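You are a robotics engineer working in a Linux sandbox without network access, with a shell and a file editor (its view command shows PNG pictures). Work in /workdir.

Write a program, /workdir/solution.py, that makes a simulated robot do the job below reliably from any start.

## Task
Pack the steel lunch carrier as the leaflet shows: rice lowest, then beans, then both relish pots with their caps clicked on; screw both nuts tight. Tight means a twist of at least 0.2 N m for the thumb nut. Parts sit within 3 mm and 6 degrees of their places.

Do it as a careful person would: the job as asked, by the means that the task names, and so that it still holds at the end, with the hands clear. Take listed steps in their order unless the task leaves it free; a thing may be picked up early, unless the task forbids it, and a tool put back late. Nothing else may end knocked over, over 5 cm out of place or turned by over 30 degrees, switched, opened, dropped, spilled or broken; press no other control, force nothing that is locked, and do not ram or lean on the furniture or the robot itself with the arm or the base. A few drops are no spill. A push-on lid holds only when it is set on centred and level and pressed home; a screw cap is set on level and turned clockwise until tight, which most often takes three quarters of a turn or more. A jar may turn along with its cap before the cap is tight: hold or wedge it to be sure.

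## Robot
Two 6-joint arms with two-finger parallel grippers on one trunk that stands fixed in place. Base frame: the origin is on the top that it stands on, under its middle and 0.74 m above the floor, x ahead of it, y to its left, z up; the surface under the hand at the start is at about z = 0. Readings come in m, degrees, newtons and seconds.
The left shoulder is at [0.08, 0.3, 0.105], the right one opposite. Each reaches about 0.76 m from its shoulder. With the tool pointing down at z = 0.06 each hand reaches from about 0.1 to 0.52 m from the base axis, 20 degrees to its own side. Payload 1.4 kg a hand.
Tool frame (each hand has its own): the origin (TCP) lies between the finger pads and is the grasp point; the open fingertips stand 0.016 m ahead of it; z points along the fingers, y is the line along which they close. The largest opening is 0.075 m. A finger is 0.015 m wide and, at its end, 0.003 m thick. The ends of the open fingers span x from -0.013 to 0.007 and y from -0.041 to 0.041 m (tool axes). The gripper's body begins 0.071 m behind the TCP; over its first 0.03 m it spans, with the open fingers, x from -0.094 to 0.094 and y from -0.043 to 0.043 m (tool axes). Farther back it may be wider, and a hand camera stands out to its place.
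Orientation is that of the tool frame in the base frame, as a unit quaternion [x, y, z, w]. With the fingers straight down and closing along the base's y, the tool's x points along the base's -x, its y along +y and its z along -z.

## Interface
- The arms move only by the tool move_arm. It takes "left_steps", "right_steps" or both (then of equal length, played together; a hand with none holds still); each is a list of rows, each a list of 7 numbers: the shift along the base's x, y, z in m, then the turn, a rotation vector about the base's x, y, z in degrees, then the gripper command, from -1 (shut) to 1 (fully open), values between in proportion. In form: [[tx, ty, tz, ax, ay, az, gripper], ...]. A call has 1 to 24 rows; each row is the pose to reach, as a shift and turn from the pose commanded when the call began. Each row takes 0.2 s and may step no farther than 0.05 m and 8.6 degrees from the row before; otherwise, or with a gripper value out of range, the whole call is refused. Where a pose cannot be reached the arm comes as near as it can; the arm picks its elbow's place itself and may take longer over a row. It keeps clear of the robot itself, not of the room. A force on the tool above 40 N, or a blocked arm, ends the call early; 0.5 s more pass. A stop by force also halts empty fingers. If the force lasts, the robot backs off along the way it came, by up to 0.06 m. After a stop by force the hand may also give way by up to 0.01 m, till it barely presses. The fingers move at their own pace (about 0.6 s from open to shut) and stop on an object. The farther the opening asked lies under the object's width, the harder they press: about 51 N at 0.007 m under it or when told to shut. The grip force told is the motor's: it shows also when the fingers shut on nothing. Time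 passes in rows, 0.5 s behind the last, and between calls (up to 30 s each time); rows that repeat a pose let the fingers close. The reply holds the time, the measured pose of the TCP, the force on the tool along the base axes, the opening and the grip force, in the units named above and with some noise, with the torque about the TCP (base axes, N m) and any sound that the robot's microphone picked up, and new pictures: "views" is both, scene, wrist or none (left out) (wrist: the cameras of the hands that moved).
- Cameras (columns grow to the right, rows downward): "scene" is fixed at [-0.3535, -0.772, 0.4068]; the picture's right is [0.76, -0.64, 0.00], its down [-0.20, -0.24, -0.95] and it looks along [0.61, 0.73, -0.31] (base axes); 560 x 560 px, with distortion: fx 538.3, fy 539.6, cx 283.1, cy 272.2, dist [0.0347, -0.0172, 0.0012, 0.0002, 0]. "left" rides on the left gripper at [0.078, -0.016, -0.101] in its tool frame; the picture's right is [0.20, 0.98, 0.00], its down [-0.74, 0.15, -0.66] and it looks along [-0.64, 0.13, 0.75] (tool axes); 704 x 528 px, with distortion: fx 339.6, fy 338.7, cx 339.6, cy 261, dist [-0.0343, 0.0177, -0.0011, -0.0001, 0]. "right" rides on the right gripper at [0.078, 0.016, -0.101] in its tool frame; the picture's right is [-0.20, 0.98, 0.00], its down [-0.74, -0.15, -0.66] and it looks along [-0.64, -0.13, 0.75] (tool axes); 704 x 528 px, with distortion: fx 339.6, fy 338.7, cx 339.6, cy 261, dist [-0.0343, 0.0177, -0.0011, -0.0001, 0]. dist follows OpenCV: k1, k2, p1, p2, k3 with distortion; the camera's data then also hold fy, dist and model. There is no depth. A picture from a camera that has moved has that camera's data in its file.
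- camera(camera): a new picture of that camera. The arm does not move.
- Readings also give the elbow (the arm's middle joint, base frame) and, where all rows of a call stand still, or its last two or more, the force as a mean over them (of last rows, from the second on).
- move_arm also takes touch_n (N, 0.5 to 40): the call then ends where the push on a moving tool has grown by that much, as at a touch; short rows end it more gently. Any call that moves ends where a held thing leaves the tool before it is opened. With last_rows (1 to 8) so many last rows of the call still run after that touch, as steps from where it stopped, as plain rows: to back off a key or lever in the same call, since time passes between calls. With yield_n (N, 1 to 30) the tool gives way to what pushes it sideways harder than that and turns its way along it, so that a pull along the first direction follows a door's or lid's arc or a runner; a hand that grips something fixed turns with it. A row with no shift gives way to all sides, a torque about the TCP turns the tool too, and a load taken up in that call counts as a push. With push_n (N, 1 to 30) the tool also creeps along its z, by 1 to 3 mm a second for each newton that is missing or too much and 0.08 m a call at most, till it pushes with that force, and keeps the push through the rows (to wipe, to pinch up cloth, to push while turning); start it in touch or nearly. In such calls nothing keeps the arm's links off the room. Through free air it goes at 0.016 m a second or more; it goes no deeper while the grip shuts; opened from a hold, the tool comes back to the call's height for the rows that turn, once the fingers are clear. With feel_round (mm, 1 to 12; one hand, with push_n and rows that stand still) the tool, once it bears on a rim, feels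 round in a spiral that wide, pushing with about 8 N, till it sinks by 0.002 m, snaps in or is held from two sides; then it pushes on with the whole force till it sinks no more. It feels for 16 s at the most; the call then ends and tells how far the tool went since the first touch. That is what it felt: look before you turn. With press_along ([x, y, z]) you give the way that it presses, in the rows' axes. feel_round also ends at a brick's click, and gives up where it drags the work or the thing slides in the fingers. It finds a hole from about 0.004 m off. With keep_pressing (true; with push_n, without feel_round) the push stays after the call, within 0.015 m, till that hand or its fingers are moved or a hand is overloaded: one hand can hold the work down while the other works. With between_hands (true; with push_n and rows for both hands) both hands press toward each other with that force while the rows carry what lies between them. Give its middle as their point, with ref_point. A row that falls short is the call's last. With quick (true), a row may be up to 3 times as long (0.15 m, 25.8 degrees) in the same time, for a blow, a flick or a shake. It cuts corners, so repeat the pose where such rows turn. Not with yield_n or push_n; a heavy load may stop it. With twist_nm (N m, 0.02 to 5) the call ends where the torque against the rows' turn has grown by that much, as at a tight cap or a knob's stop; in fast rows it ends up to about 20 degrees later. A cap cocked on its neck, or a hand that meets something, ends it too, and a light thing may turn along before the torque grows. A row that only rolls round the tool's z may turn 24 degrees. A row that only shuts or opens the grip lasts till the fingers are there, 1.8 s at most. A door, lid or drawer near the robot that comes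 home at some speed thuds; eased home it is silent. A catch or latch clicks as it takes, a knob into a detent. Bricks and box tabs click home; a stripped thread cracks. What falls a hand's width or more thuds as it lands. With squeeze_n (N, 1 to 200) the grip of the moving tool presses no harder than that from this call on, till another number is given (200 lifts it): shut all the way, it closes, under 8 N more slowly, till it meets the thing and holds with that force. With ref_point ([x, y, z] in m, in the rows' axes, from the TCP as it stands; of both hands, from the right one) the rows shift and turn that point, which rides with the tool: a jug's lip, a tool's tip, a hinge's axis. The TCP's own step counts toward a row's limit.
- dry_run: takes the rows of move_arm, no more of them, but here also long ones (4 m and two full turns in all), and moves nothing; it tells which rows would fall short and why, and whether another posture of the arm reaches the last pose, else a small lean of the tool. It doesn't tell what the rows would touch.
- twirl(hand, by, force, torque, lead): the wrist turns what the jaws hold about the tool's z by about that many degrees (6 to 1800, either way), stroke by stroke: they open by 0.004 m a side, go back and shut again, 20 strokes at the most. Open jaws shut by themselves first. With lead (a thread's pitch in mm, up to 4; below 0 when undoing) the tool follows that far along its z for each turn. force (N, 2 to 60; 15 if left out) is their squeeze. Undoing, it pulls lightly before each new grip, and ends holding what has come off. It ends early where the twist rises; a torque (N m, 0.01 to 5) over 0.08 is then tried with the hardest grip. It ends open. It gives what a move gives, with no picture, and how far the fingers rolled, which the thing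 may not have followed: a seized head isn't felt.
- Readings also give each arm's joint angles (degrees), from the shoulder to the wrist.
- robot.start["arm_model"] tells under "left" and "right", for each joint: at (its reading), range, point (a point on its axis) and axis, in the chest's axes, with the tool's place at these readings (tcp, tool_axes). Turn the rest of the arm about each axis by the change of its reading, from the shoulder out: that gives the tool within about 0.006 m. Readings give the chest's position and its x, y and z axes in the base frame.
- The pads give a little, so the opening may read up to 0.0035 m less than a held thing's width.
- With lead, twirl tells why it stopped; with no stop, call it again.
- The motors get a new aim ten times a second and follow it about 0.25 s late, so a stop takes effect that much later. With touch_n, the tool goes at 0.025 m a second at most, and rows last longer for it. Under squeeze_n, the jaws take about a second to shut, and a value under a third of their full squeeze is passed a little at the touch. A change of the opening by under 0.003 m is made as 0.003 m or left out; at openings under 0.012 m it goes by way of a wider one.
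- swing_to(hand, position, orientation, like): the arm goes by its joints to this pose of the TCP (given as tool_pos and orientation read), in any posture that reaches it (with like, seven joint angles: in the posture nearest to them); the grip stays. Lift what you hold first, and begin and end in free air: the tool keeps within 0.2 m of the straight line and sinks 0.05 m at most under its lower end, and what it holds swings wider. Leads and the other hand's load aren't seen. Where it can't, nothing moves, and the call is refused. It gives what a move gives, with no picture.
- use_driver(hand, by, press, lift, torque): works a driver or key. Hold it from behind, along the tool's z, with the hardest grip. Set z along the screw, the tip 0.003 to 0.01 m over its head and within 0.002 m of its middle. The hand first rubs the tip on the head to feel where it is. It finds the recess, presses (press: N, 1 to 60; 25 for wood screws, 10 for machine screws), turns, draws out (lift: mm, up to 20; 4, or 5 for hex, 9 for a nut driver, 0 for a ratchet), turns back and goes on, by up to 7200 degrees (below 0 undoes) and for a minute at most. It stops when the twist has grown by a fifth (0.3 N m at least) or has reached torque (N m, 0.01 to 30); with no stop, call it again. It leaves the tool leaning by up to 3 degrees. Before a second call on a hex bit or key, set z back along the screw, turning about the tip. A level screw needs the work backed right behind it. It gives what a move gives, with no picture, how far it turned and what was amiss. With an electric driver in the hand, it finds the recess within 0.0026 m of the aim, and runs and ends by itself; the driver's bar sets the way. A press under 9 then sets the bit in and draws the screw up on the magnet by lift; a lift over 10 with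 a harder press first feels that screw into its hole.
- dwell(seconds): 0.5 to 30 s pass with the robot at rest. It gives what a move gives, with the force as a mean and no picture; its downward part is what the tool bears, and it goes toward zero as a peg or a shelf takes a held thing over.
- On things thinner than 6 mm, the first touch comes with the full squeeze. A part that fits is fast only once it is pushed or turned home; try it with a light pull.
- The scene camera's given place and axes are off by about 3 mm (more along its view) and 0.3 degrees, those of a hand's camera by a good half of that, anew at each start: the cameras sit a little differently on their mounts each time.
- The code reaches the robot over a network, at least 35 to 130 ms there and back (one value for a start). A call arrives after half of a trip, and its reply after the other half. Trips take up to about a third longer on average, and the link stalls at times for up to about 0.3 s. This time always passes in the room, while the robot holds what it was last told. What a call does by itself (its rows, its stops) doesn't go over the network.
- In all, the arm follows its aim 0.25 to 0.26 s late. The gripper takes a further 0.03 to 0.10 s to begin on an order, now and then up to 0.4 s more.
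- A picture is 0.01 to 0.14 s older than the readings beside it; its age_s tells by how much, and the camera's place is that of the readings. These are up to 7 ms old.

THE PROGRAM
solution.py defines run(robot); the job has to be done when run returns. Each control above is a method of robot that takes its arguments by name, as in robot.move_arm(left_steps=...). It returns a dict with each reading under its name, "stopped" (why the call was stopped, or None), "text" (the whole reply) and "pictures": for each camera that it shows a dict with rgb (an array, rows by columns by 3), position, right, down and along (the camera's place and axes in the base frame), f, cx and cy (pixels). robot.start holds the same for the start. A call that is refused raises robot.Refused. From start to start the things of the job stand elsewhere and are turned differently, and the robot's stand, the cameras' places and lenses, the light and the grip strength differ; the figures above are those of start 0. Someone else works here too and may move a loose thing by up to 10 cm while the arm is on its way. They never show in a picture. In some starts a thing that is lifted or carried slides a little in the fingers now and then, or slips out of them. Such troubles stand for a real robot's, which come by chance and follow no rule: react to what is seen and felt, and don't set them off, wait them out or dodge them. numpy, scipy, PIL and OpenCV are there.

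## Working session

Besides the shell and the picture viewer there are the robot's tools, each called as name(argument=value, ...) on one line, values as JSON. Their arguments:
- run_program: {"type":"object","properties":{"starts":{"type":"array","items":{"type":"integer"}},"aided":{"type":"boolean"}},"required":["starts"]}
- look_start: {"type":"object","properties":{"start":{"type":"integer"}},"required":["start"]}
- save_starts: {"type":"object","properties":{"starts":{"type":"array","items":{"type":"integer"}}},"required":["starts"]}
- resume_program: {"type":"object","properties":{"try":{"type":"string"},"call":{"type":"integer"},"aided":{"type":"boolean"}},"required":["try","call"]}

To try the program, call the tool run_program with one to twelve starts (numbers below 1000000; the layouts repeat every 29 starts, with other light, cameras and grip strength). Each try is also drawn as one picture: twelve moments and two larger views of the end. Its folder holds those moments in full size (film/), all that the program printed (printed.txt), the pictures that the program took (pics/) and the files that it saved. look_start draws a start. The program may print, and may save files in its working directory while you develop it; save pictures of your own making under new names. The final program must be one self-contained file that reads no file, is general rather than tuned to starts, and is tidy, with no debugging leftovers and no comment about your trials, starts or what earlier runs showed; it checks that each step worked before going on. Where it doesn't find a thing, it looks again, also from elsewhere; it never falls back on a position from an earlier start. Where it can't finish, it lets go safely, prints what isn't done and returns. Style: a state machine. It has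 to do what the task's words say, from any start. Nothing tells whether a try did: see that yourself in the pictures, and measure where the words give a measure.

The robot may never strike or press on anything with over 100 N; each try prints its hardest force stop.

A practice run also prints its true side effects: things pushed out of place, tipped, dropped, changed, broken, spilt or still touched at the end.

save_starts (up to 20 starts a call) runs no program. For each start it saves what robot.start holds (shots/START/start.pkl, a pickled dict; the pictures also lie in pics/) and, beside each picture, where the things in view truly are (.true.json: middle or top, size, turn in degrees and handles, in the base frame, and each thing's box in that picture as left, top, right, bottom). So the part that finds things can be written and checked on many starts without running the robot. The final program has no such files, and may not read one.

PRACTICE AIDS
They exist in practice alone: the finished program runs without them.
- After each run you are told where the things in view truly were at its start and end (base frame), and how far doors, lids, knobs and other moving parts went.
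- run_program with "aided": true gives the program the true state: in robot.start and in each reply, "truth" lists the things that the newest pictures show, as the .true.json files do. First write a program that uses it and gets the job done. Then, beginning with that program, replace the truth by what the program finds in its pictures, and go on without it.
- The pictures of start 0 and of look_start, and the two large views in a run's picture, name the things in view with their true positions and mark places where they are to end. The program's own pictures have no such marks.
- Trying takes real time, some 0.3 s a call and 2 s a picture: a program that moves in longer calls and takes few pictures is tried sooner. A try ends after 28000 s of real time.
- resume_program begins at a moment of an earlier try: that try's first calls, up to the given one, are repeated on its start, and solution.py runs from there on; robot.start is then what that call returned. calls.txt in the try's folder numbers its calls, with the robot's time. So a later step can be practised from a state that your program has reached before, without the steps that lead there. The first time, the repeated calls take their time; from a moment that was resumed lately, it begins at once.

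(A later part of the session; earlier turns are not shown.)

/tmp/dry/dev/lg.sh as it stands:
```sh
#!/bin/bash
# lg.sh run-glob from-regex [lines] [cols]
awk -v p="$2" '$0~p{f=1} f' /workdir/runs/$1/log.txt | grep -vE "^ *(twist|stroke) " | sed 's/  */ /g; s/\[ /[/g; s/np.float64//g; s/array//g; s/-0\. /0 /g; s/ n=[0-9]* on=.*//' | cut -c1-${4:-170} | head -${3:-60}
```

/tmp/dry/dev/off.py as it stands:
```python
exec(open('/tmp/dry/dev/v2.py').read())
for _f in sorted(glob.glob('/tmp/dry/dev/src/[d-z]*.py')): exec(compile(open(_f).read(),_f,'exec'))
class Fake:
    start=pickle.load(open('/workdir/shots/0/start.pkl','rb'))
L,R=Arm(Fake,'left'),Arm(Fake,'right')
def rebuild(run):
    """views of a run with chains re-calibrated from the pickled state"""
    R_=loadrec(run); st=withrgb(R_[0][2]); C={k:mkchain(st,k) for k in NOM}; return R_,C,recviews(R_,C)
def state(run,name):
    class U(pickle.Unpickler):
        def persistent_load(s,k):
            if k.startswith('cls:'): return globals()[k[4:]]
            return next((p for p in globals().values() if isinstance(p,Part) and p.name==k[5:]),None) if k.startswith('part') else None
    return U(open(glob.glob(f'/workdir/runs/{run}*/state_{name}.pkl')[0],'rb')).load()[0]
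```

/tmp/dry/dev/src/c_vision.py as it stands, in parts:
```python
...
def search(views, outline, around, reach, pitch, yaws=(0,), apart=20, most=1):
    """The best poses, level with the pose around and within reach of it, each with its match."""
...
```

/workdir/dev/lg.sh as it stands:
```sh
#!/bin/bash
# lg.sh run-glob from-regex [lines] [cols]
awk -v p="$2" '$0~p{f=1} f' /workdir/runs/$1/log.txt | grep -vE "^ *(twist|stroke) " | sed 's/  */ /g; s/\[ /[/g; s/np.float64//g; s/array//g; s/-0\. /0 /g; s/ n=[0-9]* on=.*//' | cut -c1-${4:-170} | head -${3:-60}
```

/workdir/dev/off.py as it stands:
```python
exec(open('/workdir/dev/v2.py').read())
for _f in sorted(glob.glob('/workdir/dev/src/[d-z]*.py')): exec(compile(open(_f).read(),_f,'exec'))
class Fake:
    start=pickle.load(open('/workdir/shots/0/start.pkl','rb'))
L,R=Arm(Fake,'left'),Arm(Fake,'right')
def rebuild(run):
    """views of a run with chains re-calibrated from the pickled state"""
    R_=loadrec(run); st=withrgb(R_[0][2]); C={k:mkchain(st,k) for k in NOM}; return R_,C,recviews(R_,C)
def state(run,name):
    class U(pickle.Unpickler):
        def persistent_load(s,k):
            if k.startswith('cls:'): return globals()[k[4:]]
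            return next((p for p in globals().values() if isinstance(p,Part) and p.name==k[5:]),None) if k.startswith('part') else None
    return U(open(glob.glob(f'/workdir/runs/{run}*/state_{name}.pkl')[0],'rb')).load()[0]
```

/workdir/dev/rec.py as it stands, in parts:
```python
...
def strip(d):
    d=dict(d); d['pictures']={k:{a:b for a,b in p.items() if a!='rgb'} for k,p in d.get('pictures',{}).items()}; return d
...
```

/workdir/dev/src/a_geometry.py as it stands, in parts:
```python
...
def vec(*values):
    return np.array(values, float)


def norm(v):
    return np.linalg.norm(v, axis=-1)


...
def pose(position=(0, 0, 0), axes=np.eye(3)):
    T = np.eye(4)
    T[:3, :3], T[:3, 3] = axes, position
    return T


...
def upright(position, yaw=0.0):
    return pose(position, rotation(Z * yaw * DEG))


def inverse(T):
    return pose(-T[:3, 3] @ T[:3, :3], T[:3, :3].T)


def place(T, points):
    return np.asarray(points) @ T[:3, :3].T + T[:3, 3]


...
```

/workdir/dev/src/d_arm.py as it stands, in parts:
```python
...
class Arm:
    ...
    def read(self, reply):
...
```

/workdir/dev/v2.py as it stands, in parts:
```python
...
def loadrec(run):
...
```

run_program(starts=[8,21,14,17,18,19,22,23], aided=true)

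```text
start 8: the program ran to its end; ended at 1696 s after 960 calls; force stops 0; side effects: none; picture: runs/039_start8/film.png
truly, at the start (base frame, m): lunch carrier frame middle [0.227, -0.079, 0.084], turned -91.0 degrees; rice tin middle [0.205, 0.314, 0.031], turned 0.0 degrees; dished tin lid middle [0.363, 0.444, 0.015], turned 180.0 degrees; bean tin middle [0.205, 0.184, 0.031], turned 0.0 degrees; dished tin lid middle [0.363, 0.314, 0.015], turned 180.0 degrees; relish tin middle [0.205, 0.444, 0.031], turned 0.0 degrees; dished tin lid middle [0.363, 0.184, 0.015], turned 180.0 degrees; relish pot middle [0.16, -0.221, 0.02], turned 180.0 degrees; relish pot middle [0.16, -0.289, 0.02], turned 180.0 degrees; carrying bar middle [0.29, -0.266, 0.032], turned -90.0 degrees; red lunch spoon middle [0.32, -0.356, 0.078], turned -90.0 degrees; blue lunch fork middle [0.32, -0.406, 0.077], turned -90.0 degrees; relish pot cap middle [0.228, -0.221, 0.013], turned 180.0 degrees; thumb nut middle [0.16, -0.396, 0.016], turned 180.0 degrees; relish pot cap middle [0.228, -0.289, 0.013], turned 180.0 degrees; thumb nut middle [0.228, -0.396, 0.016], turned 180.0 degrees
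truly, at the end (base frame, m): lunch carrier frame middle [0.226, -0.079, 0.084], turned -92.0 degrees; rice tin middle [0.212, -0.078, 0.029], turned -92.0 degrees; dished tin lid middle [0.213, -0.078, 0.047], turned 136.0 degrees; bean tin middle [0.212, -0.078, 0.077], turned -92.0 degrees; dished tin lid middle [0.212, -0.078, 0.095], turned 143.0 degrees; relish tin middle [0.212, -0.079, 0.124], turned -92.0 degrees; dished tin lid middle [0.213, -0.079, 0.143], turned 127.0 degrees; carrying bar middle [0.213, -0.078, 0.173], turned -92.0 degrees; red lunch spoon middle [0.284, -0.051, 0.076], turned 89.0 degrees; blue lunch fork middle [0.283, -0.111, 0.075], turned 88.0 degrees; thumb nut middle [0.21, -0.143, 0.163], turned -150.0 degrees; thumb nut middle [0.214, -0.015, 0.164], turned -13.0 degrees; large green board middle [0.275, 0.314, 0.004], turned -90.0 degrees; small green board middle [0.245, -0.311, 0.019], turned -90.0 degrees; green checked napkin middle [0.552, 0.398, 0.02], its own corners [[0.562, 0.414, 0.001], [0.458, 0.465, 0.001], [0.479, 0.312, 0.001], [0.632, 0.33, 0.011]], 27% lying open; lunch carrier leaflet middle [0.535, -0.076, 0.133], turned -90.0 degrees
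cap of the left relish pot: the cap of the left relish pot does not go home
The lunch carrier is packed.

start 21: the program ran to its end; ended at 1703 s after 939 calls; force stops 0; side effects: none; picture: runs/039_start21/film.png
truly, at the start (base frame, m): lunch carrier frame middle [0.258, -0.083, 0.084], turned -95.0 degrees; rice tin middle [0.205, 0.314, 0.031], turned 0.0 degrees; dished tin lid middle [0.363, 0.444, 0.015], turned 180.0 degrees; bean tin middle [0.205, 0.184, 0.031], turned 0.0 degrees; dished tin lid middle [0.363, 0.314, 0.015], turned 180.0 degrees; relish tin middle [0.205, 0.444, 0.031], turned 0.0 degrees; dished tin lid middle [0.363, 0.184, 0.015], turned 180.0 degrees; relish pot middle [0.168, -0.224, 0.02], turned 179.0 degrees; relish pot middle [0.167, -0.292, 0.02], turned 179.0 degrees; carrying bar middle [0.297, -0.271, 0.032], turned -91.0 degrees; red lunch spoon middle [0.326, -0.362, 0.078], turned -91.0 degrees; blue lunch fork middle [0.325, -0.412, 0.077], turned -91.0 degrees; relish pot cap middle [0.236, -0.225, 0.013], turned 179.0 degrees; thumb nut middle [0.165, -0.399, 0.016], turned 179.0 degrees; relish pot cap middle [0.235, -0.293, 0.013], turned 179.0 degrees; thumb nut middle [0.233, -0.4, 0.016], turned 179.0 degrees
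truly, at the end (base frame, m): lunch carrier frame middle [0.257, -0.083, 0.084], turned -95.0 degrees; rice tin middle [0.243, -0.082, 0.029], turned -95.0 degrees; dished tin lid middle [0.244, -0.083, 0.047], turned 134.0 degrees; bean tin middle [0.243, -0.081, 0.077], turned -95.0 degrees; dished tin lid middle [0.243, -0.082, 0.095], turned 124.0 degrees; relish tin middle [0.243, -0.081, 0.124], turned -95.0 degrees; dished tin lid middle [0.242, -0.081, 0.143], turned 140.0 degrees; carrying bar middle [0.244, -0.082, 0.173], turned -95.0 degrees; red lunch spoon middle [0.317, -0.058, 0.076], turned 86.0 degrees; blue lunch fork middle [0.312, -0.118, 0.075], turned 84.0 degrees; thumb nut middle [0.237, -0.145, 0.163], turned -173.0 degrees; thumb nut middle [0.249, -0.018, 0.164], turned -14.0 degrees; large green board middle [0.275, 0.314, 0.004], turned -90.0 degrees; small green board middle [0.251, -0.316, 0.019], turned -91.0 degrees; green checked napkin middle [0.552, 0.398, 0.02], its own corners [[0.562, 0.414, 0.001], [0.458, 0.465, 0.001], [0.479, 0.312, 0.001], [0.632, 0.33, 0.011]], 27% lying open; lunch carrier leaflet middle [0.511, -0.112, 0.133], turned -92.0 degrees
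lid of the bean tin: the lid is not where it was
The lunch carrier is packed.

start 14: the program ran to its end; ended at 1705 s after 934 calls; force stops 0; side effects: none; picture: runs/039_start14/film.png
truly, at the start (base frame, m): lunch carrier frame middle [0.268, -0.077, 0.084], turned -80.0 degrees; rice tin middle [0.205, 0.314, 0.031], turned 0.0 degrees; dished tin lid middle [0.363, 0.444, 0.015], turned 180.0 degrees; bean tin middle [0.205, 0.184, 0.031], turned 0.0 degrees; dished tin lid middle [0.363, 0.314, 0.015], turned 180.0 degrees; relish tin middle [0.205, 0.444, 0.031], turned 0.0 degrees; dished tin lid middle [0.363, 0.184, 0.015], turned 180.0 degrees; relish pot middle [0.162, -0.249, 0.02], turned -175.0 degrees; carrying bar middle [0.295, -0.283, 0.032], turned -85.0 degrees; red lunch spoon middle [0.332, -0.37, 0.078], turned -85.0 degrees; blue lunch fork middle [0.336, -0.42, 0.077], turned -85.0 degrees; relish pot cap middle [0.229, -0.243, 0.013], turned -175.0 degrees; thumb nut middle [0.176, -0.423, 0.016], turned -175.0 degrees; relish pot cap middle [0.235, -0.311, 0.013], turned -175.0 degrees; thumb nut middle [0.244, -0.418, 0.016], turned -175.0 degrees; large green board middle [0.275, 0.314, 0.004], turned -90.0 degrees
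truly, at the end (base frame, m): lunch carrier frame middle [0.268, -0.077, 0.084], turned -80.0 degrees; rice tin middle [0.254, -0.079, 0.029], turned -80.0 degrees; dished tin lid middle [0.254, -0.078, 0.047], turned 149.0 degrees; bean tin middle [0.253, -0.079, 0.077], turned -80.0 degrees; dished tin lid middle [0.253, -0.078, 0.095], turned 157.0 degrees; relish tin middle [0.254, -0.079, 0.124], turned -80.0 degrees; dished tin lid middle [0.254, -0.078, 0.143], turned 139.0 degrees; carrying bar middle [0.254, -0.079, 0.173], turned 100.0 degrees; red lunch spoon middle [0.319, -0.038, 0.076], turned 101.0 degrees; blue lunch fork middle [0.33, -0.096, 0.075], turned 100.0 degrees; thumb nut middle [0.265, -0.142, 0.163], turned 120.0 degrees; thumb nut middle [0.242, -0.016, 0.164], turned -26.0 degrees; large green board middle [0.275, 0.314, 0.004], turned -90.0 degrees; small green board middle [0.254, -0.332, 0.019], turned -85.0 degrees; green checked napkin middle [0.552, 0.398, 0.02], its own corners [[0.562, 0.414, 0.001], [0.458, 0.465, 0.001], [0.479, 0.312, 0.001], [0.632, 0.33, 0.011]], 27% lying open; lunch carrier leaflet middle [0.537, -0.082, 0.133], turned -90.0 degrees
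The lunch carrier is packed.

start 17: the program ran to its end; ended at 1759 s after 945 calls; force stops 0; side effects: none; picture: runs/039_start17/film.png
truly, at the start (base frame, m): lunch carrier frame middle [0.208, -0.083, 0.084], turned -95.0 degrees; rice tin middle [0.205, 0.314, 0.031], turned 0.0 degrees; dished tin lid middle [0.363, 0.444, 0.015], turned 180.0 degrees; bean tin middle [0.205, 0.184, 0.031], turned 0.0 degrees; dished tin lid middle [0.363, 0.314, 0.015], turned 180.0 degrees; relish tin middle [0.205, 0.444, 0.031], turned 0.0 degrees; dished tin lid middle [0.363, 0.184, 0.015], turned 180.0 degrees; relish pot middle [0.162, -0.24, 0.02], turned 179.0 degrees; relish pot middle [0.161, -0.308, 0.02], turned 179.0 degrees; carrying bar middle [0.291, -0.288, 0.032], turned -91.0 degrees; red lunch spoon middle [0.319, -0.379, 0.078], turned -91.0 degrees; blue lunch fork middle [0.318, -0.429, 0.077], turned -91.0 degrees; relish pot cap middle [0.23, -0.242, 0.013], turned 179.0 degrees; thumb nut middle [0.158, -0.415, 0.016], turned 179.0 degrees; relish pot cap middle [0.229, -0.31, 0.013], turned 179.0 degrees; thumb nut middle [0.226, -0.416, 0.016], turned 179.0 degrees
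truly, at the end (base frame, m): lunch carrier frame middle [0.207, -0.082, 0.084], turned -95.0 degrees; rice tin middle [0.193, -0.081, 0.029], turned -95.0 degrees; dished tin lid middle [0.192, -0.082, 0.047], turned 133.0 degrees; bean tin middle [0.193, -0.081, 0.077], turned -95.0 degrees; dished tin lid middle [0.192, -0.081, 0.095], turned 141.0 degrees; relish tin middle [0.194, -0.08, 0.124], turned -95.0 degrees; dished tin lid middle [0.193, -0.081, 0.143], turned 125.0 degrees; carrying bar middle [0.193, -0.081, 0.173], turned -95.0 degrees; red lunch spoon middle [0.267, -0.057, 0.076], turned 86.0 degrees; blue lunch fork middle [0.263, -0.117, 0.075], turned 87.0 degrees; thumb nut middle [0.187, -0.145, 0.163], turned 3.0 degrees; thumb nut middle [0.198, -0.017, 0.164], turned -9.0 degrees; large green board middle [0.275, 0.314, 0.004], turned -90.0 degrees; small green board middle [0.245, -0.332, 0.019], turned -91.0 degrees; green checked napkin middle [0.552, 0.398, 0.02], its own corners [[0.562, 0.414, 0.001], [0.458, 0.465, 0.001], [0.479, 0.312, 0.001], [0.632, 0.33, 0.011]], 27% lying open; lunch carrier leaflet middle [0.542, -0.084, 0.133], turned -90.0 degrees
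The lunch carrier is packed.

start 18: the program ran to its end; ended at 1789 s after 980 calls; force stops 0; side effects: none; picture: runs/039_start18/film.png
truly, at the start (base frame, m): lunch carrier frame middle [0.267, -0.072, 0.084], turned -85.0 degrees; rice tin middle [0.205, 0.314, 0.031], turned 0.0 degrees; dished tin lid middle [0.363, 0.444, 0.015], turned 180.0 degrees; bean tin middle [0.205, 0.184, 0.031], turned 0.0 degrees; dished tin lid middle [0.363, 0.314, 0.015], turned 180.0 degrees; relish tin middle [0.205, 0.444, 0.031], turned 0.0 degrees; dished tin lid middle [0.363, 0.184, 0.015], turned 180.0 degrees; relish pot middle [0.162, -0.32, 0.02], turned -177.0 degrees; carrying bar middle [0.291, -0.291, 0.032], turned -87.0 degrees; red lunch spoon middle [0.326, -0.379, 0.078], turned -87.0 degrees; blue lunch fork middle [0.328, -0.429, 0.077], turned -87.0 degrees; relish pot cap middle [0.227, -0.249, 0.013], turned -177.0 degrees; thumb nut middle [0.168, -0.427, 0.016], turned -177.0 degrees; relish pot cap middle [0.23, -0.317, 0.013], turned -177.0 degrees; thumb nut middle [0.236, -0.424, 0.016], turned -177.0 degrees; large green board middle [0.275, 0.314, 0.004], turned -90.0 degrees
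truly, at the end (base frame, m): lunch carrier frame middle [0.266, -0.072, 0.084], turned -86.0 degrees; rice tin middle [0.252, -0.072, 0.029], turned -85.0 degrees; dished tin lid middle [0.253, -0.073, 0.047], turned 142.0 degrees; bean tin middle [0.252, -0.073, 0.077], turned -86.0 degrees; dished tin lid middle [0.252, -0.073, 0.095], turned 150.0 degrees; relish tin middle [0.252, -0.072, 0.124], turned -86.0 degrees; dished tin lid middle [0.252, -0.073, 0.143], turned 133.0 degrees; carrying bar middle [0.253, -0.073, 0.173], turned -86.0 degrees; blue lunch fork middle [0.325, -0.097, 0.075], turned 95.0 degrees; thumb nut middle [0.257, -0.137, 0.163], turned 36.0 degrees; thumb nut middle [0.247, -0.009, 0.164], turned -6.0 degrees; large green board middle [0.275, 0.314, 0.004], turned -90.0 degrees; small green board middle [0.248, -0.338, 0.019], turned -87.0 degrees; green checked napkin middle [0.552, 0.398, 0.02], its own corners [[0.562, 0.414, 0.001], [0.458, 0.465, 0.001], [0.479, 0.312, 0.001], [0.632, 0.33, 0.011]], 27% lying open; lunch carrier leaflet middle [0.535, -0.076, 0.133], turned -90.0 degrees
right relish pot: the right relish pot does not go home
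right thumb nut: the right thumb nut does not go home
right thumb nut: the right thumb nut does not go home
right thumb nut: the right thumb nut does not go home
right thumb nut: the right thumb nut does not go home
The lunch carrier is packed.

start 19: the program ran to its end; ended at 1671 s after 895 calls; force stops 0; side effects: none; picture: runs/039_start19/film.png
truly, at the start (base frame, m): lunch carrier frame middle [0.238, -0.074, 0.084], turned -88.0 degrees; rice tin middle [0.205, 0.314, 0.031], turned 0.0 degrees; dished tin lid middle [0.363, 0.444, 0.015], turned 180.0 degrees; bean tin middle [0.205, 0.184, 0.031], turned 0.0 degrees; dished tin lid middle [0.363, 0.314, 0.015], turned 180.0 degrees; relish tin middle [0.205, 0.444, 0.031], turned 0.0 degrees; dished tin lid middle [0.363, 0.184, 0.015], turned 180.0 degrees; relish pot middle [0.16, -0.221, 0.02], turned 180.0 degrees; relish pot middle [0.16, -0.289, 0.02], turned 180.0 degrees; carrying bar middle [0.29, -0.266, 0.032], turned -90.0 degrees; red lunch spoon middle [0.32, -0.356, 0.078], turned -90.0 degrees; blue lunch fork middle [0.32, -0.406, 0.077], turned -90.0 degrees; relish pot cap middle [0.228, -0.221, 0.013], turned 180.0 degrees; thumb nut middle [0.16, -0.396, 0.016], turned 180.0 degrees; relish pot cap middle [0.228, -0.289, 0.013], turned 180.0 degrees; thumb nut middle [0.228, -0.396, 0.016], turned 180.0 degrees
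truly, at the end (base frame, m): lunch carrier frame middle [0.238, -0.074, 0.084], turned -88.0 degrees; rice tin middle [0.224, -0.074, 0.029], turned -87.0 degrees; dished tin lid middle [0.224, -0.073, 0.047], turned 142.0 degrees; bean tin middle [0.224, -0.074, 0.077], turned -88.0 degrees; dished tin lid middle [0.224, -0.073, 0.095], turned 148.0 degrees; relish tin middle [0.223, -0.074, 0.124], turned -88.0 degrees; dished tin lid middle [0.223, -0.075, 0.143], turned 140.0 degrees; carrying bar middle [0.224, -0.075, 0.173], turned -88.0 degrees; red lunch spoon middle [0.294, -0.041, 0.076], turned 93.0 degrees; blue lunch fork middle [0.296, -0.101, 0.075], turned 92.0 degrees; thumb nut middle [0.226, -0.139, 0.163], turned -169.0 degrees; thumb nut middle [0.22, -0.011, 0.164], turned -15.0 degrees; large green board middle [0.275, 0.314, 0.004], turned -90.0 degrees; small green board middle [0.245, -0.311, 0.019], turned -90.0 degrees; green checked napkin middle [0.552, 0.398, 0.02], its own corners [[0.562, 0.414, 0.001], [0.458, 0.465, 0.001], [0.479, 0.312, 0.001], [0.632, 0.33, 0.011]], 27% lying open; lunch carrier leaflet middle [0.534, -0.114, 0.133], turned -90.0 degrees
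rice tin: the rice tin does not go in
spoon: a fork nearby is not where it was
The lunch carrier is packed.

start 22: the program ran to its end; ended at 757 s after 492 calls; force stops 0; side effects: lunch nut is still touched; picture: runs/039_start22/film.png
truly, at the start (base frame, m): lunch carrier frame middle [0.267, -0.075, 0.084], turned -86.0 degrees; rice tin middle [0.205, 0.314, 0.031], turned 0.0 degrees; dished tin lid middle [0.363, 0.444, 0.015], turned 180.0 degrees; bean tin middle [0.205, 0.184, 0.031], turned 0.0 degrees; dished tin lid middle [0.363, 0.314, 0.015], turned 180.0 degrees; relish tin middle [0.205, 0.444, 0.031], turned 0.0 degrees; dished tin lid middle [0.363, 0.184, 0.015], turned 180.0 degrees; relish pot middle [0.16, -0.221, 0.02], turned 180.0 degrees; relish pot middle [0.16, -0.289, 0.02], turned 180.0 degrees; carrying bar middle [0.29, -0.266, 0.032], turned -90.0 degrees; red lunch spoon middle [0.32, -0.356, 0.078], turned -90.0 degrees; blue lunch fork middle [0.32, -0.406, 0.077], turned -90.0 degrees; relish pot cap middle [0.228, -0.221, 0.013], turned 180.0 degrees; thumb nut middle [0.16, -0.396, 0.016], turned 180.0 degrees; relish pot cap middle [0.228, -0.289, 0.013], turned 180.0 degrees; thumb nut middle [0.228, -0.396, 0.016], turned 180.0 degrees
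truly, at the end (base frame, m): lunch carrier frame middle [0.267, -0.075, 0.084], turned -86.0 degrees; rice tin middle [0.252, -0.075, 0.029], turned -86.0 degrees; dished tin lid middle [0.252, -0.075, 0.048], turned 145.0 degrees; bean tin middle [0.251, -0.076, 0.077], turned -86.0 degrees; dished tin lid middle [0.252, -0.076, 0.096], turned 147.0 degrees; relish tin middle [0.253, -0.076, 0.125], turned -86.0 degrees; dished tin lid middle [0.254, -0.076, 0.144], turned 140.0 degrees; carrying bar middle [0.252, -0.076, 0.174], turned -86.0 degrees; red lunch spoon middle [0.32, -0.356, 0.078], turned -90.0 degrees; blue lunch fork middle [0.32, -0.406, 0.077], turned -90.0 degrees; thumb nut middle [0.16, -0.396, 0.016], turned 180.0 degrees; thumb nut middle [0.254, -0.33, 0.179], turned -144.0 degrees; large green board middle [0.275, 0.314, 0.004], turned -90.0 degrees; small green board middle [0.245, -0.311, 0.019], turned -90.0 degrees; green checked napkin middle [0.552, 0.398, 0.02], its own corners [[0.562, 0.414, 0.001], [0.458, 0.465, 0.001], [0.479, 0.312, 0.001], [0.632, 0.33, 0.011]], 27% lying open; lunch carrier leaflet middle [0.538, -0.073, 0.133], turned -90.0 degrees
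lid of the bean tin: the lid is not in the fingers
left thumb nut: the left thumb nut does not go home
left thumb nut: the left thumb nut does not go home
left thumb nut: the left thumb nut does not go home
left thumb nut: the left thumb nut does not go home
left thumb nut: the left thumb nut does not go home
left thumb nut: the left thumb nut does not go home
left thumb nut: the left thumb nut does not go home
left thumb nut: the left thumb nut does not go home
left thumb nut: the right arm cannot reach there
left thumb nut: the right arm cannot reach there
left thumb nut: the right arm cannot reach there
left thumb nut: the right arm cannot reach there
left thumb nut: the right arm cannot reach there
left thumb nut: the right arm cannot reach there
left thumb nut: the right arm cannot reach there
left thumb nut: the right arm cannot reach there
left thumb nut: the right arm cannot reach there
left thumb nut: the right arm cannot reach there
left thumb nut: the right arm cannot reach there
left thumb nut: the right arm cannot reach there
left thumb nut: the right arm cannot reach there
left thumb nut: the right arm cannot reach there
Not done: left thumb nut, right thumb nut, tightening of the right thumb nut, tightening of the left thumb nut, second tightening of the right thumb nut, second tightening of the left thumb nut, spoon, fork

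start 23: the program ran to its end; ended at 1734 s after 950 calls; force stops 0; side effects: none; picture: runs/039_start23/film.png
truly, at the start (base frame, m): lunch carrier frame middle [0.218, -0.084, 0.084], turned -94.0 degrees; rice tin middle [0.205, 0.314, 0.031], turned 0.0 degrees; dished tin lid middle [0.363, 0.444, 0.015], turned 180.0 degrees; bean tin middle [0.205, 0.184, 0.031], turned 0.0 degrees; dished tin lid middle [0.363, 0.314, 0.015], turned 180.0 degrees; relish tin middle [0.205, 0.444, 0.031], turned 0.0 degrees; dished tin lid middle [0.363, 0.184, 0.015], turned 180.0 degrees; relish pot middle [0.16, -0.221, 0.02], turned 180.0 degrees; relish pot middle [0.16, -0.289, 0.02], turned 180.0 degrees; carrying bar middle [0.29, -0.266, 0.032], turned -90.0 degrees; red lunch spoon middle [0.32, -0.356, 0.078], turned -90.0 degrees; blue lunch fork middle [0.32, -0.406, 0.077], turned -90.0 degrees; relish pot cap middle [0.228, -0.221, 0.013], turned 180.0 degrees; thumb nut middle [0.16, -0.396, 0.016], turned 180.0 degrees; relish pot cap middle [0.228, -0.289, 0.013], turned 180.0 degrees; thumb nut middle [0.228, -0.396, 0.016], turned 180.0 degrees
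truly, at the end (base frame, m): lunch carrier frame middle [0.217, -0.083, 0.084], turned -94.0 degrees; rice tin middle [0.203, -0.083, 0.029], turned -95.0 degrees; dished tin lid middle [0.202, -0.082, 0.095], turned 118.0 degrees; bean tin middle [0.203, -0.082, 0.077], turned -94.0 degrees; dished tin lid middle [0.203, -0.083, 0.047], turned 149.0 degrees; relish tin middle [0.203, -0.082, 0.124], turned -94.0 degrees; dished tin lid middle [0.204, -0.082, 0.143], turned 126.0 degrees; carrying bar middle [0.204, -0.082, 0.173], turned -94.0 degrees; red lunch spoon middle [0.276, -0.058, 0.076], turned 87.0 degrees; blue lunch fork middle [0.272, -0.117, 0.075], turned 86.0 degrees; thumb nut middle [0.198, -0.146, 0.163], turned 129.0 degrees; thumb nut middle [0.208, -0.019, 0.164], turned -12.0 degrees; large green board middle [0.275, 0.314, 0.004], turned -90.0 degrees; small green board middle [0.245, -0.311, 0.019], turned -90.0 degrees; green checked napkin middle [0.552, 0.398, 0.02], its own corners [[0.562, 0.414, 0.001], [0.458, 0.465, 0.001], [0.479, 0.312, 0.001], [0.632, 0.33, 0.011]], 27% lying open; lunch carrier leaflet middle [0.535, -0.076, 0.133], turned -90.0 degrees
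left relish pot: the relish pot does not sit in its place
carrying bar: the carrying bar does not go home
right thumb nut: the right thumb nut does not go home
right thumb nut: the right thumb nut does not go home
The lunch carrier is packed.
```

```bash
cd /workdir/dev; ./lg.sh 039_start22 '===== left thumb nut' 400 | grep -vE "^> |base|nb " | head -64; ./lg.sh 039_start18 '===== spoon' 400 | grep PLACED
```

```text
===== left thumb nut
 suited [(5.5, 20), (5.5, 16), (5.5, 24), ((5.1), 12)]
 # 389 dry_run {'every row is in reach': ''}
 grasp thumb nut 8.91 [212.89 -394.22 8. ] pitch 20.0 yaw -51.66
 loose 0.89 [-0.08 0.91 0 0. 0 0.06] [0.02 -0.23 0.05 -0.07 0. -0.01]
 shut 25.7 27.6 [-0.65 -1. 0.13 -0.08 -0.03 -0.35]
 load [0.59, 0.83] 2 [0.13 0.1 -0.07 -3.79 -2.74 0.01] 25.4
 carry 0
 load [0.85, 0.79] 2 [0.67 -1.24 -1.69 -0.1 -0.06 -0.01] 25.4
 carrier 0.48 144 [-0.18 0.05 -0.05] [0.84 -0.25 -1.18 0.15 0.26 0.1 ]
 carrier 0.35 153 [-0.93 0.39 -0.2 ] [0.13 -0.05 -1.06 0.13 0.28 0 ]
 set [0.31 -0.15 0.48]
 push [1.23 0.87 7.46] [3.2 4.8 7.9]
 push [1.21 0.74 7.34] [-1.6 -1.3 0. ]
 down 0 [0.9 0.94 6.56] [-0.1 -0.4 7.1]
TROUBLE the left thumb nut does not go home 413
 carry 0
 load [0.85, 0.79] 2 [0.03 -0.08 -0.19 0.08 0.01 0.02] 25.4
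 carrier 0.47 139 [-0.22 0.01 -0.04] [1. -0.05 -1. 0.04 0.15 0.06]
 carrier 0.32 150 [-1.11 0.11 -0.2 ] [0.16 -0.01 -0.94 0.03 0.18 0 ]
 set [-0.04 0.19 -0.35]
 push [-0.14 -0.35 6.68] [0.8 1.4 5.1]
 push [-0.64 -0.39 6.76] [0.1 1. 4.2]
 down 0 [-0.64 -0.51 6.48] [0.3 1.2 7.6]
TROUBLE the left thumb nut does not go home 422
 find carrier 0.57 [0.83 0.43 0.1 -0.01 0.03 0.17]
 carry 0
 load [0.8, 0.79] 2 [0.01 0.07 -0.03 0.07 0.04 0.01] 25.4
 carrier 0.49 137 [-0.29 0.03 0.05] [1.33 -0.13 -1.07 0.05 0.24 -0.14]
 carrier 0.32 150 [-1.61 0.22 0.46] [0.23 -0.03 -0.9 0.06 0.29 -0.01]
 set [-0.23 -0.28 0.18]
 push [-0.36 -0.56 6.42] [1.1 1.9 6.1]
 push [-0.65 -0.7 6.44] [-0.3 -0.1 4.3]
 down 0 [-0.94 -0.45 6.2 ] [2.9 4. 10.5]
TROUBLE the left thumb nut does not go home 440
 carry 0
 load [0.82, 0.74] 2 [0.02 0.06 -0.01 0.07 0.04 0.02] 25.4
 carrier 0.48 140 [-0.21 -0.06 0.03] [0.97 0.29 -0.75 0.12 0.18 -0.09]
 carrier 0.37 142 [-1.15 -0.27 0.21] [0.16 0.04 -0.7 0.13 0.2 -0.01]
 set [0.29 -0.3 -0.3 ]
 push [0.08 -0.4 6.78] [-2.9 -5.1 1.3]
 push [-0.37 -0.41 7.06] [0.4 1.6 4.9]
 down 0 [-0.26 -0.34 6.58] [1. 1. 9.6]
TROUBLE the left thumb nut does not go home 449
 carry 0
 load [0.8, 0.76] 2 [-0.03 0.02 -0.02 0.07 0.04 0.01] 25.4
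 carrier 0.51 142 [-0.18 -0.06 0.04] [0.81 0.28 -1.08 0.04 0.28 -0.12]
 carrier 0.37 149 [-1.05 -0.48 0.07] [0.15 0.07 -1.39 0.06 0.34 -0.01]
 set [-0.19 0.35 0.23]
 push [0.64 1.01 6.52] [0.4 1.3 2.8]
 push [0.2 1.02 6.63] [-0.9 -1.4 2. ]
 down 0 [-0.22 1.1 6.16] [-0.7 -1.9 5.2]
TROUBLE the left thumb nut does not go home 458
 carry 0
 load [0.82, 0.74] 2 [-0.04 0.03 -0.02 0.07 0.03 0.01] 25.4
 carrier 0.53 138 [-0.14 0.01 0.05] [0.62 -0.02 -1.18 0.1 0.31 -0.12]
 carrier 0.4 139 [-0.71 0. 0.19] [0.1 0 -1.14 0.1 0.3 0 ]
 set [0.27 0.14 0.53]
 push [-0.09 0.23 6.54] [1.8 1.2 5.7]
 push [-0.22 -0.02 6.57] [-1. -0.8 0.3]
 down 0 [-0.56 0.06 6.18] [-1.2 -1.8 4.4]
TROUBLE the left thumb nut does not go home 470
 carry 0
 load [0.82, 0.82] 2 [-0.01 0.05 -0.04 0.06 0.02 0.01] 25.4
 PLACED spoon [0.85, 0.74, 0.7] [-0.69 0.12 0.16 -0.1 0.08 3.19] ('TRUE', ([-31.1, 71.4, 6. ]), 1, 0)
 PLACED fork [0.64, 0.65, 0.62] [-0.46 0.02 1.69 0.19 -0.02 11.58] ('TRUE', ([29.1, 71.2, 6. ]), 1, 0)
 PLACED fork [0.84, 0.72, 0.63] [-0.2 0.28 0.34 -0.63 0.03 -1. ] ('TRUE', ([29.1, 71.2, 6. ]), 1, 0)
```

```bash
cd /workdir/runs/039_start22; ls p39* p40* p41* p42*; cat > /workdir/dev/crop.py <<'EOF'
import sys,cv2,numpy as np
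# crop.py out cols x0 y0 x1 y1 scale files
o,c=sys.argv[1],int(sys.argv[2]); x0,y0,x1,y1=map(int,sys.argv[3:7]); s=float(sys.argv[7])
ims=[cv2.resize(cv2.imread(f)[y0:y1,x0:x1],None,fx=s,fy=s,interpolation=cv2.INTER_CUBIC) for f in sys.argv[8:]]
for i,f in zip(ims,sys.argv[8:]): cv2.putText(i,f[-24:],(4,16),0,.5,(0,255,255),1,cv2.LINE_AA)
while len(ims)%c: ims.append(ims[0]*0)
cv2.imwrite(o,np.vstack([np.hstack(ims[i:i+c]) for i in range(0,len(ims),c)]))
EOF
python3 /workdir/dev/crop.py /tmp/m.png 3 330 330 730 730 1.4 $(ls p39* p40* p41* p42* | head -3); cd /workdir/dev;  ./lg.sh 039_start22 '===== left thumb nut' 400 | grep -vE "base|nb " | sed -n '/put_back/,$p' | head -12
```

```text
p393.jpg
p403.jpg
p417.jpg
p426.jpg
p429.jpg
> put_back 491
TROUBLE the right arm cannot reach there 491
> start_over 491
> put_back 491
TROUBLE the right arm cannot reach there 491
> start_over 491
> put_back 491
TROUBLE the right arm cannot reach there 491
> start_over 491
> put_back 491
TROUBLE the right arm cannot reach there 491
> start_over 491
```

View /tmp/m.png

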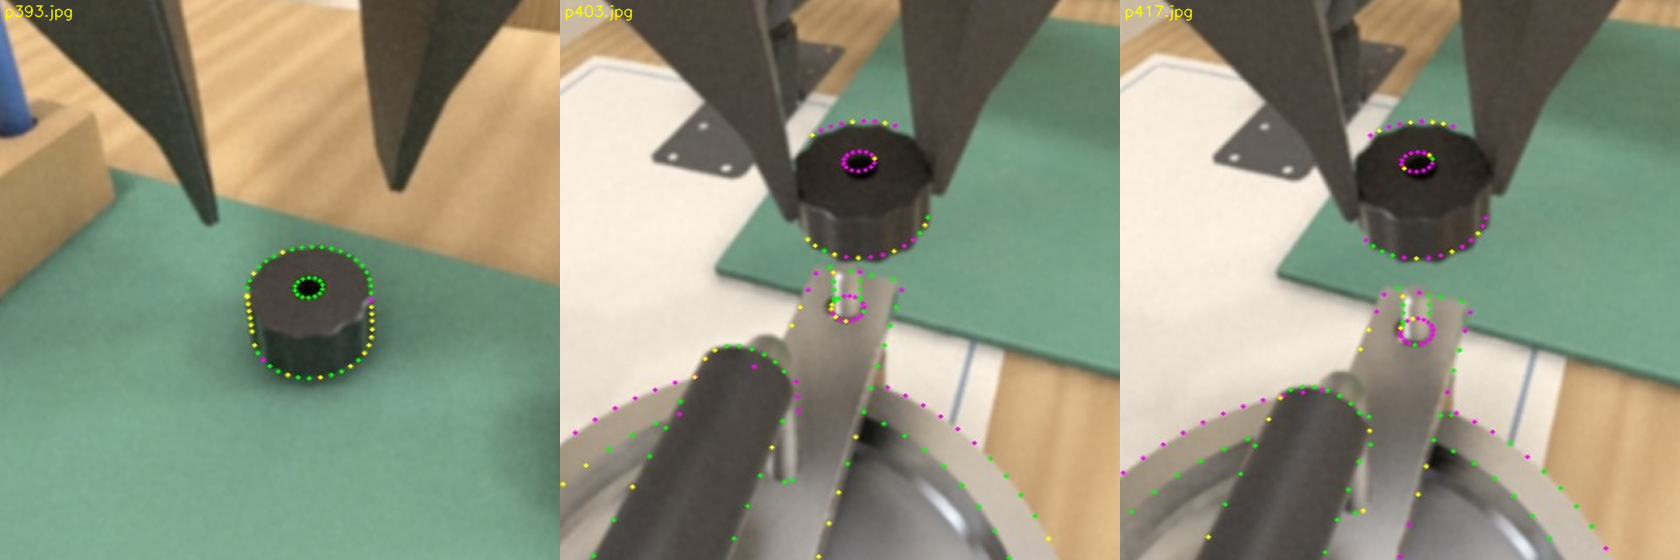

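```bash
cd /workdir/dev; cat > nut1.py <<'EOF'
exec(open('/workdir/dev/off.py').read())
import re
for run in sys.argv[1:]:
    R_=loadrec(run); log=open(sorted(glob.glob(f'/workdir/runs/{run}*'))[0]+'/log.txt').read()
    fr=[t for _,_,r in R_[:420] for t in r.get('truth',[]) if 'frame' in t['name']][-1]
    for name,side in (('left',-1),('right',1)):
        if f'===== {name} thumb nut' not in log: continue
        sec=log.split(f'===== {name} thumb nut')[1].split('=====')[0]
        for m in re.finditer(r'carrier \S+ \d+ \[.*?\] \[(.*?)\].*\n.*\n.*\n> line_up (\d+)\n(?:.*\n)*?  set \[(.*)\]\n> lower (\d+)\n(?:  push.*\n|  #.*\n)*  down 0 \[(.*?)\]',sec):
            n=int(m[4]); tr=next(R_[i][2]['truth'] for i in range(n,0,-1) if R_[i][2].get('truth'))
            f=next((t for t in tr if 'frame' in t['name']),fr); F=upright(vec(*f['centre'][:2],0)*1000,f['yaw'])@pose((0,-14.1,0))
            nuts=[t for t in tr if 'nut' in t['name']]
            t=min(nuts,key=lambda t:norm(place(inverse(F),vec(*t['centre'])*1000)-vec(side*64,0,180)))
            print(run[-7:],name,n,(vec(*t['centre'])*1000-place(F,(side*64,0,0))).round(1),t['tilt'],'set',m[3],'down',m[5])
EOF
python3 nut1.py 039_start22 039_start18 039_start23 039_start8 039_start14 039_start17 039_start19 039_start21 | sed 's/  */ /g'
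```

```text
start22 left 410 [ -1.5 2.1 180. ] 5 set 0.31 -0.15 0.48 down 0.9 0.94 6.56
start22 left 419 [ -2.5 3.1 179. ] 5 set -0.04 0.19 -0.35 down -0.64 -0.51 6.48
start22 left 437 [ -0.5 3.1 180. ] 5 set -0.23 -0.28 0.18 down -0.94 -0.45 6.2 
start22 left 446 [ -1.5 3.1 179. ] 5 set 0.29 -0.3 -0.3 down -0.26 -0.34 6.58
start22 left 455 [ -1.5 1.1 180. ] 5 set -0.19 0.35 0.23 down -0.22 1.1 6.16
start22 left 467 [ -2.5 3.1 181. ] 5 set 0.27 0.14 0.53 down -0.56 0.06 6.18
start22 left 475 [ -0.5 1.1 180. ] 5 set 0.39 0.12 -0.3 down -0.32 0.74 5.61
start22 left 487 [ -0.5 3.1 180. ] 2 set -0.3 0.22 0.15 down -0.98 0.07 5.9 
start18 left 387 [ -0.4 -0.5 184. ] 1 set 0.01 -0.02 0.7 down -0.14 -0.3 1.79
start18 right 501 [ -0.5 2. 180. ] 0 set -0.29 0.33 -0.61 down 0.54 -0.7 5.35
start18 right 510 [ -1.5 2. 182. ] 0 set -0.03 0.07 0.77 down -0.75 -0.83 4.73
start18 right 522 [ 0.5 2. 181. ] 0 set 0.31 0.21 0.23 down 2.95 -0.28 5.15
start18 right 533 [ -2.5 3. 182. ] 1 set 0.13 0.11 0.21 down -1.03 -0.96 4.11
start18 right 547 [ -1.5 -1. 182. ] 1 set -0.01 -0.36 0.23 down 0.35 0.75 -0.17
start23 left 416 [ -0.4 0.2 181. ] 0 set 0.21 0.1 -0.4 down 0.08 -0.49 0.27
start23 right 501 [ -1.5 0.9 181. ] 1 set -0.47 0.06 -0.46 down -0.86 -0.19 5.44
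start23 right 509 [ -0.5 0.9 181. ] 1 set 0.33 0.19 -0.18 down -0.75 0.33 4.97
start23 right 520 [ 0.5 -0.1 181. ] 1 set -0.05 -0.03 -0.81 down -1.22 -1. -0.81
_start8 left 376 [ 1. -2.2 182. ] 0 set 0.33 -0.44 -0.15 down -0.55 1.1 -1.35
_start8 right 487 [ 0.3 0.5 182. ] 1 set 0.27 0.3 0.47 down 0.17 -0.39 -0.38
start14 left 409 [ -1. -0.6 183. ] 1 set -0.23 0.13 0.18 down -0.34 0.21 -1.64
start14 right 504 [ -0.2 -0.5 182. ] 0 set 0.26 0.03 0.1 down -0.34 0.44 -1.38
start17 left 388 [ -0.5 0. 181. ] 0 set 0.23 -0.31 -0.75 down -0.01 -0.12 -0.81
start17 right 498 [ 0.6 -0.5 182. ] 0 set 0.13 0.13 0.72 down -0.63 -0.28 0.22
start19 left 371 [ -0.7 0.5 183. ] 1 set -0.04 0.26 0.25 down -0.31 -0.93 0.51
start19 right 458 [ -0.3 0.7 182. ] 0 set 0.45 0.13 0.22 down -0.09 -0.75 -0.57
start21 left 369 [ 0.5 -1. 181. ] 0 set 0.74 0.1 -1.21 down -0.24 1.29 -1.29
start21 right 482 [ -0.4 1.5 181. ] 0 set -0.15 -0.29 0.5 down 0.63 -1.94 -0.58
```

```bash
cd /workdir/dev; for r in 039_start18 039_start23; do ./lg.sh $r '===== right thumb nut' 400 | grep -vE "^> |base|nb |push|carry|suited|dry_run" | head -15; done; grep -hE "^   load|^=====" /workdir/runs/03[6789]*/log.txt | python3 -c "
import sys,re,numpy as np
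for l in sys.stdin:
    if l[0]=='=': name=l[6:].strip(); continue
    m=re.search(r'\] (\d+) \[(.*)\]',l); v=np.array(m[2].split(),float)
    if np.linalg.norm(v[:3])>2.0 or np.linalg.norm(v[3:5])>3: print(name[:22],re.sub(' +',' ',l[8:].strip()))
"
```

```text
===== right thumb nut
 grasp thumb nut 8.72 [161.62 -426.11 8.03] pitch 20.0 yaw 9.2
 loose 0.84 [-0.63 0.16 0. 0. 0 0.05] [0.16 -0.04 -0.31 -0.02 0.04 0 ]
 shut 25.9 28.4 [0.01 -0.23 0.96 0.07 -0.12 0.01]
 load [0.95, 0.92] 2 [-0.02 0.13 -0.19 0. 0.12 0.02] 25.9
 load [0.97, 0.93] 2 [-0.01 0.05 -0.06 -0.07 -0.01 0. ] 25.9
 carrier 0.69 570 [0.09 0.01 0.02] [-0.4 -0.05 -0.7 0.11 0.02 0.01]
 carrier 0.57 571 [0.44 0.08 0.05] [-0.06 -0.01 -0.7 0.13 0.02 0.01]
 set [-0.29 0.33 -0.61]
 down 0 [0.54 -0.7 5.35] [1. 1.1 5.9]
TROUBLE the right thumb nut does not go home 504
 load [0.95, 0.89] 2 [0 0.06 -0.01 -0.03 0.01 0 ] 25.9
 carrier 0.71 576 [0.07 0.06 0.08] [-0.3 -0.27 -1.07 0.1 -0.03 -0.13]
 carrier 0.59 570 [-0.02 0.32 0.24] [0. -0.05 -1.09 0.12 -0.03 0 ]
 set [-0.03 0.07 0.77]
===== right thumb nut
 grasp thumb nut 6.06 [166.56 -394.68 7.99] pitch 16.0 yaw -84.84
 loose 0.85 [0.07 0.87 0. 0. 0 0.09] [-0.02 -0.22 -0.34 -0.02 0.02 0 ]
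 shut 25.9 27.9 [0.18 0.84 -0.11 0.48 0.23 0.21]
 load [0.92, 0.92] 2 [0.05 -0.18 0.17 0.01 -0.06 0. ] 25.9
 load [0.98, 0.97] 2 [0.01 0.01 -0.05 -0.05 0.02 -0.01] 25.9
 carrier 0.7 604 [-0.06 0.15 -0.07] [0.27 -0.68 -0.32 0.07 -0.21 0.11]
 carrier 0.58 604 [0 0.83 -0.2 ] [0. -0.12 -0.29 0.1 -0.2 0 ]
 set [-0.47 0.06 -0.46]
 down 0 [-0.86 -0.19 5.44] [-0.2 0.7 6.2]
TROUBLE the right thumb nut does not go home 504
 load [0.98, 0.94] 2 [-0.01 0.02 -0.02 -0.04 0.01 0 ] 25.9
 carrier 0.69 605 [-0.03 0.13 -0.01] [0.16 -0.61 -0.63 0.04 -0.15 -0.01]
 carrier 0.57 608 [-0.19 0.69 0. ] [0.03 -0.1 -0.63 0.05 -0.14 0 ]
 set [0.33 0.19 -0.18]
spoon [0.73, 0.68] 2 [-2.08 1.53 -0.35 0.64 0.59 -0. ] 4.0
fork [0.79, 0.81] 2 [-0.51 2.63 1.37 1.26 0.01 0. ] 1.0
rice tin [0.72, 0.79] 2 [-4.92 2.22 0.98 -0.27 1.93 -5.12] 2.7
spoon [0.77, 0.78] 2 [-0.09 -1.02 1.79 -0.51 0.04 -0. ] 3.9
fork [0.75, 0.77] 2 [-0.39 -1.57 1.64 -0.79 0.15 -0. ] 1.2
fork [0.84, 0.88] 2 [-0.19 2.64 2.08 1.22 0.21 -0. ] 1.2
rice tin [0.99, 0.57] 2 [ 2.05 -0.85 0.07 -0.14 -0.03 -1.58] 2.2
rice tin [0.95, 0.89] 2 [-4.31 -2.09 0.34 0.23 0.95 4.32] 2.8
rice tin [0.68, 0.53] 2 [-2.15 2.5 -0.53 0.1 0.93 -5.09] 2.6
rice tin [0.86, 0.84] 2 [ 0.21 2.06 0.64 0.54 -0.01 -2.35] 2.6
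rice tin [0.93, 0.87] 2 [-3.5 -1.68 -0.21 0.34 0.99 3.72] 2.9
lid of the rice tin [0.76, 0.68] 2 [ 0. -0.49 -4.32 0.76 0.87 -0.37] 16.2
bean tin [0.89, 0.84] 2 [-1.37 0.01 -2.83 -0.73 1.28 0.16] 1.4
rice tin [0.69, 0.65] 2 [-1.75 2.38 0.34 -0.32 0.17 -4.05] 2.9
carrying bar [0.8, 0.76] 4 [ 0.3 2.17 -0.86 -0.1 -0.3 0.23] 13.3
carrying bar [0.68, 0.67] 4 [-0.35 -2.06 1.47 -0.63 -0.29 -0.39] 13.3
rice tin [0.97, 0.91] 2 [ 1.65 -1.14 -0.37 -0.08 -0.24 -1.51] 2.3
rice tin [0.95, 0.9] 2 [-3.85 -2.39 0.06 -0. 0.94 3.98] 3.1
relish tin [0.83, 0.78] 2 [-1.4 1.34 -0.67 0.73 0.41 -0.04] 1.6
rice tin [0.92, 0.89] 2 [-2.48 -1.76 -0.27 0.35 0.59 2.94] 2.9
spoon [0.67, 0.68] 2 [-1.82 1.63 1.46 0.88 0.5 -0. ] 4.1
rice tin [0.96, 0.9] 2 [-3.73 -1.89 -0.22 0.16 0.99 3.4 ] 2.8
rice tin [0.87, 0.8] 2 [-3.22 1.77 0.89 -0.05 1.64 -3.99] 3.1
spoon [0.83, 0.84] 2 [ 0.05 2.54 2.45 0.82 -0.44 0. ] 3.9
rice tin [0.54, 0.53] 2 [-3.03 2.74 -1.7 1.46 1.18 -2.37] 2.6
rice tin [0.57, 0.53] 2 [-2.51 2.42 -1.1 0.91 0.53 -2.42] 2.3
rice tin [0.2, 0.42] 11 [ 1.42 3.4 1.56 4.79 -1.77 2.41] 2.3
rice tin [0.91, 0.69] 2 [-3.29 2.26 0.42 -0.33 0.73 -4.37] 3.0
rice tin [0.53, 0.55] 2 [-3.86 4.12 0.09 2.48 1.4 -0.71] 1.6
bean tin [0.95, 0.9] 2 [-0.15 -1.81 -1.24 -1.26 0.25 0.59] 1.4
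bean tin [0.24, 0.17] 11 [-1.55 -0.37 -6.43 -0.27 2.04 -0.29] 1.3
right relish pot [0.53, 0.67] 2 [ 0.15 -0.76 -4.33 0.22 -0.22 -0.04] 36.2
right thumb nut [0.87, 1.0] 2 [-1.13 -1.55 -1.3 0.25 -0.58 0. ] 25.8
rice tin [0.82, 0.84] 2 [-3.29 -1.84 0.49 0.13 1.54 4.28] 2.9
spoon [0.75, 0.7] 2 [-1.7 -1.24 0.28 -0.39 0.42 -0. ] 4.0
rice tin [0.88, 0.91] 2 [-2.86 -1.85 -0.39 0.05 0.61 4.64] 2.9
bean tin [0.93, 0.84] 2 [-0.95 -0.9 -2.47 -1.05 0.95 -0.47] 1.4
fork [0.68, 0.69] 2 [-0.67 0.37 -2.45 0.34 0.62 0. ] 1.0
rice tin [0.89, 0.85] 2 [-1.58 -1.38 0.01 0.17 0.34 1.98] 2.9
rice tin [0.84, 0.85] 2 [-3.09 -2.18 -0.33 -0.17 0.83 4.93] 3.0
right relish pot [0.64, 0.81] 2 [ 1.11 -0.08 -3.82 0.18 -2.3 -0.41] 36.3
fork [0.79, 0.81] 2 [-0.57 0.84 -2.35 0.54 0.58 0.01] 1.1
rice tin [0.87, 0.85] 2 [-2.94 -1.98 -0.28 -0.01 0.5 3.69] 3.0
rice tin [0.88, 0.86] 2 [-1.85 -1.62 -0.29 -0.18 0.62 1.99] 3.0
rice tin [0.47, 0.7] 2 [-2.21 5.65 -2.89 3.23 0.61 5.42] 2.3
cap of the left relish [0.71, 0.86] 2 [-0.82 -0.85 1.71 1.93 0.38 0.03] 36.6
left thumb nut [0.59, 0.83] 2 [ 0.13 0.1 -0.07 -3.79 -2.74 0.01] 25.4
left thumb nut [0.85, 0.79] 2 [ 0.67 -1.24 -1.69 -0.1 -0.06 -0.01] 25.4
rice tin [0.88, 0.86] 2 [-2.64 -1.97 -0.13 -0.09 0.64 3.63] 3.0
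left relish pot [0.58, 0.66] 2 [ 0.65 2.58 -0.27 1.26 -0.61 -0.06] 36.3
rice tin [0.98, 0.91] 2 [-1.47 -1.45 -0.22 0.18 0.34 2.19] 2.9
```

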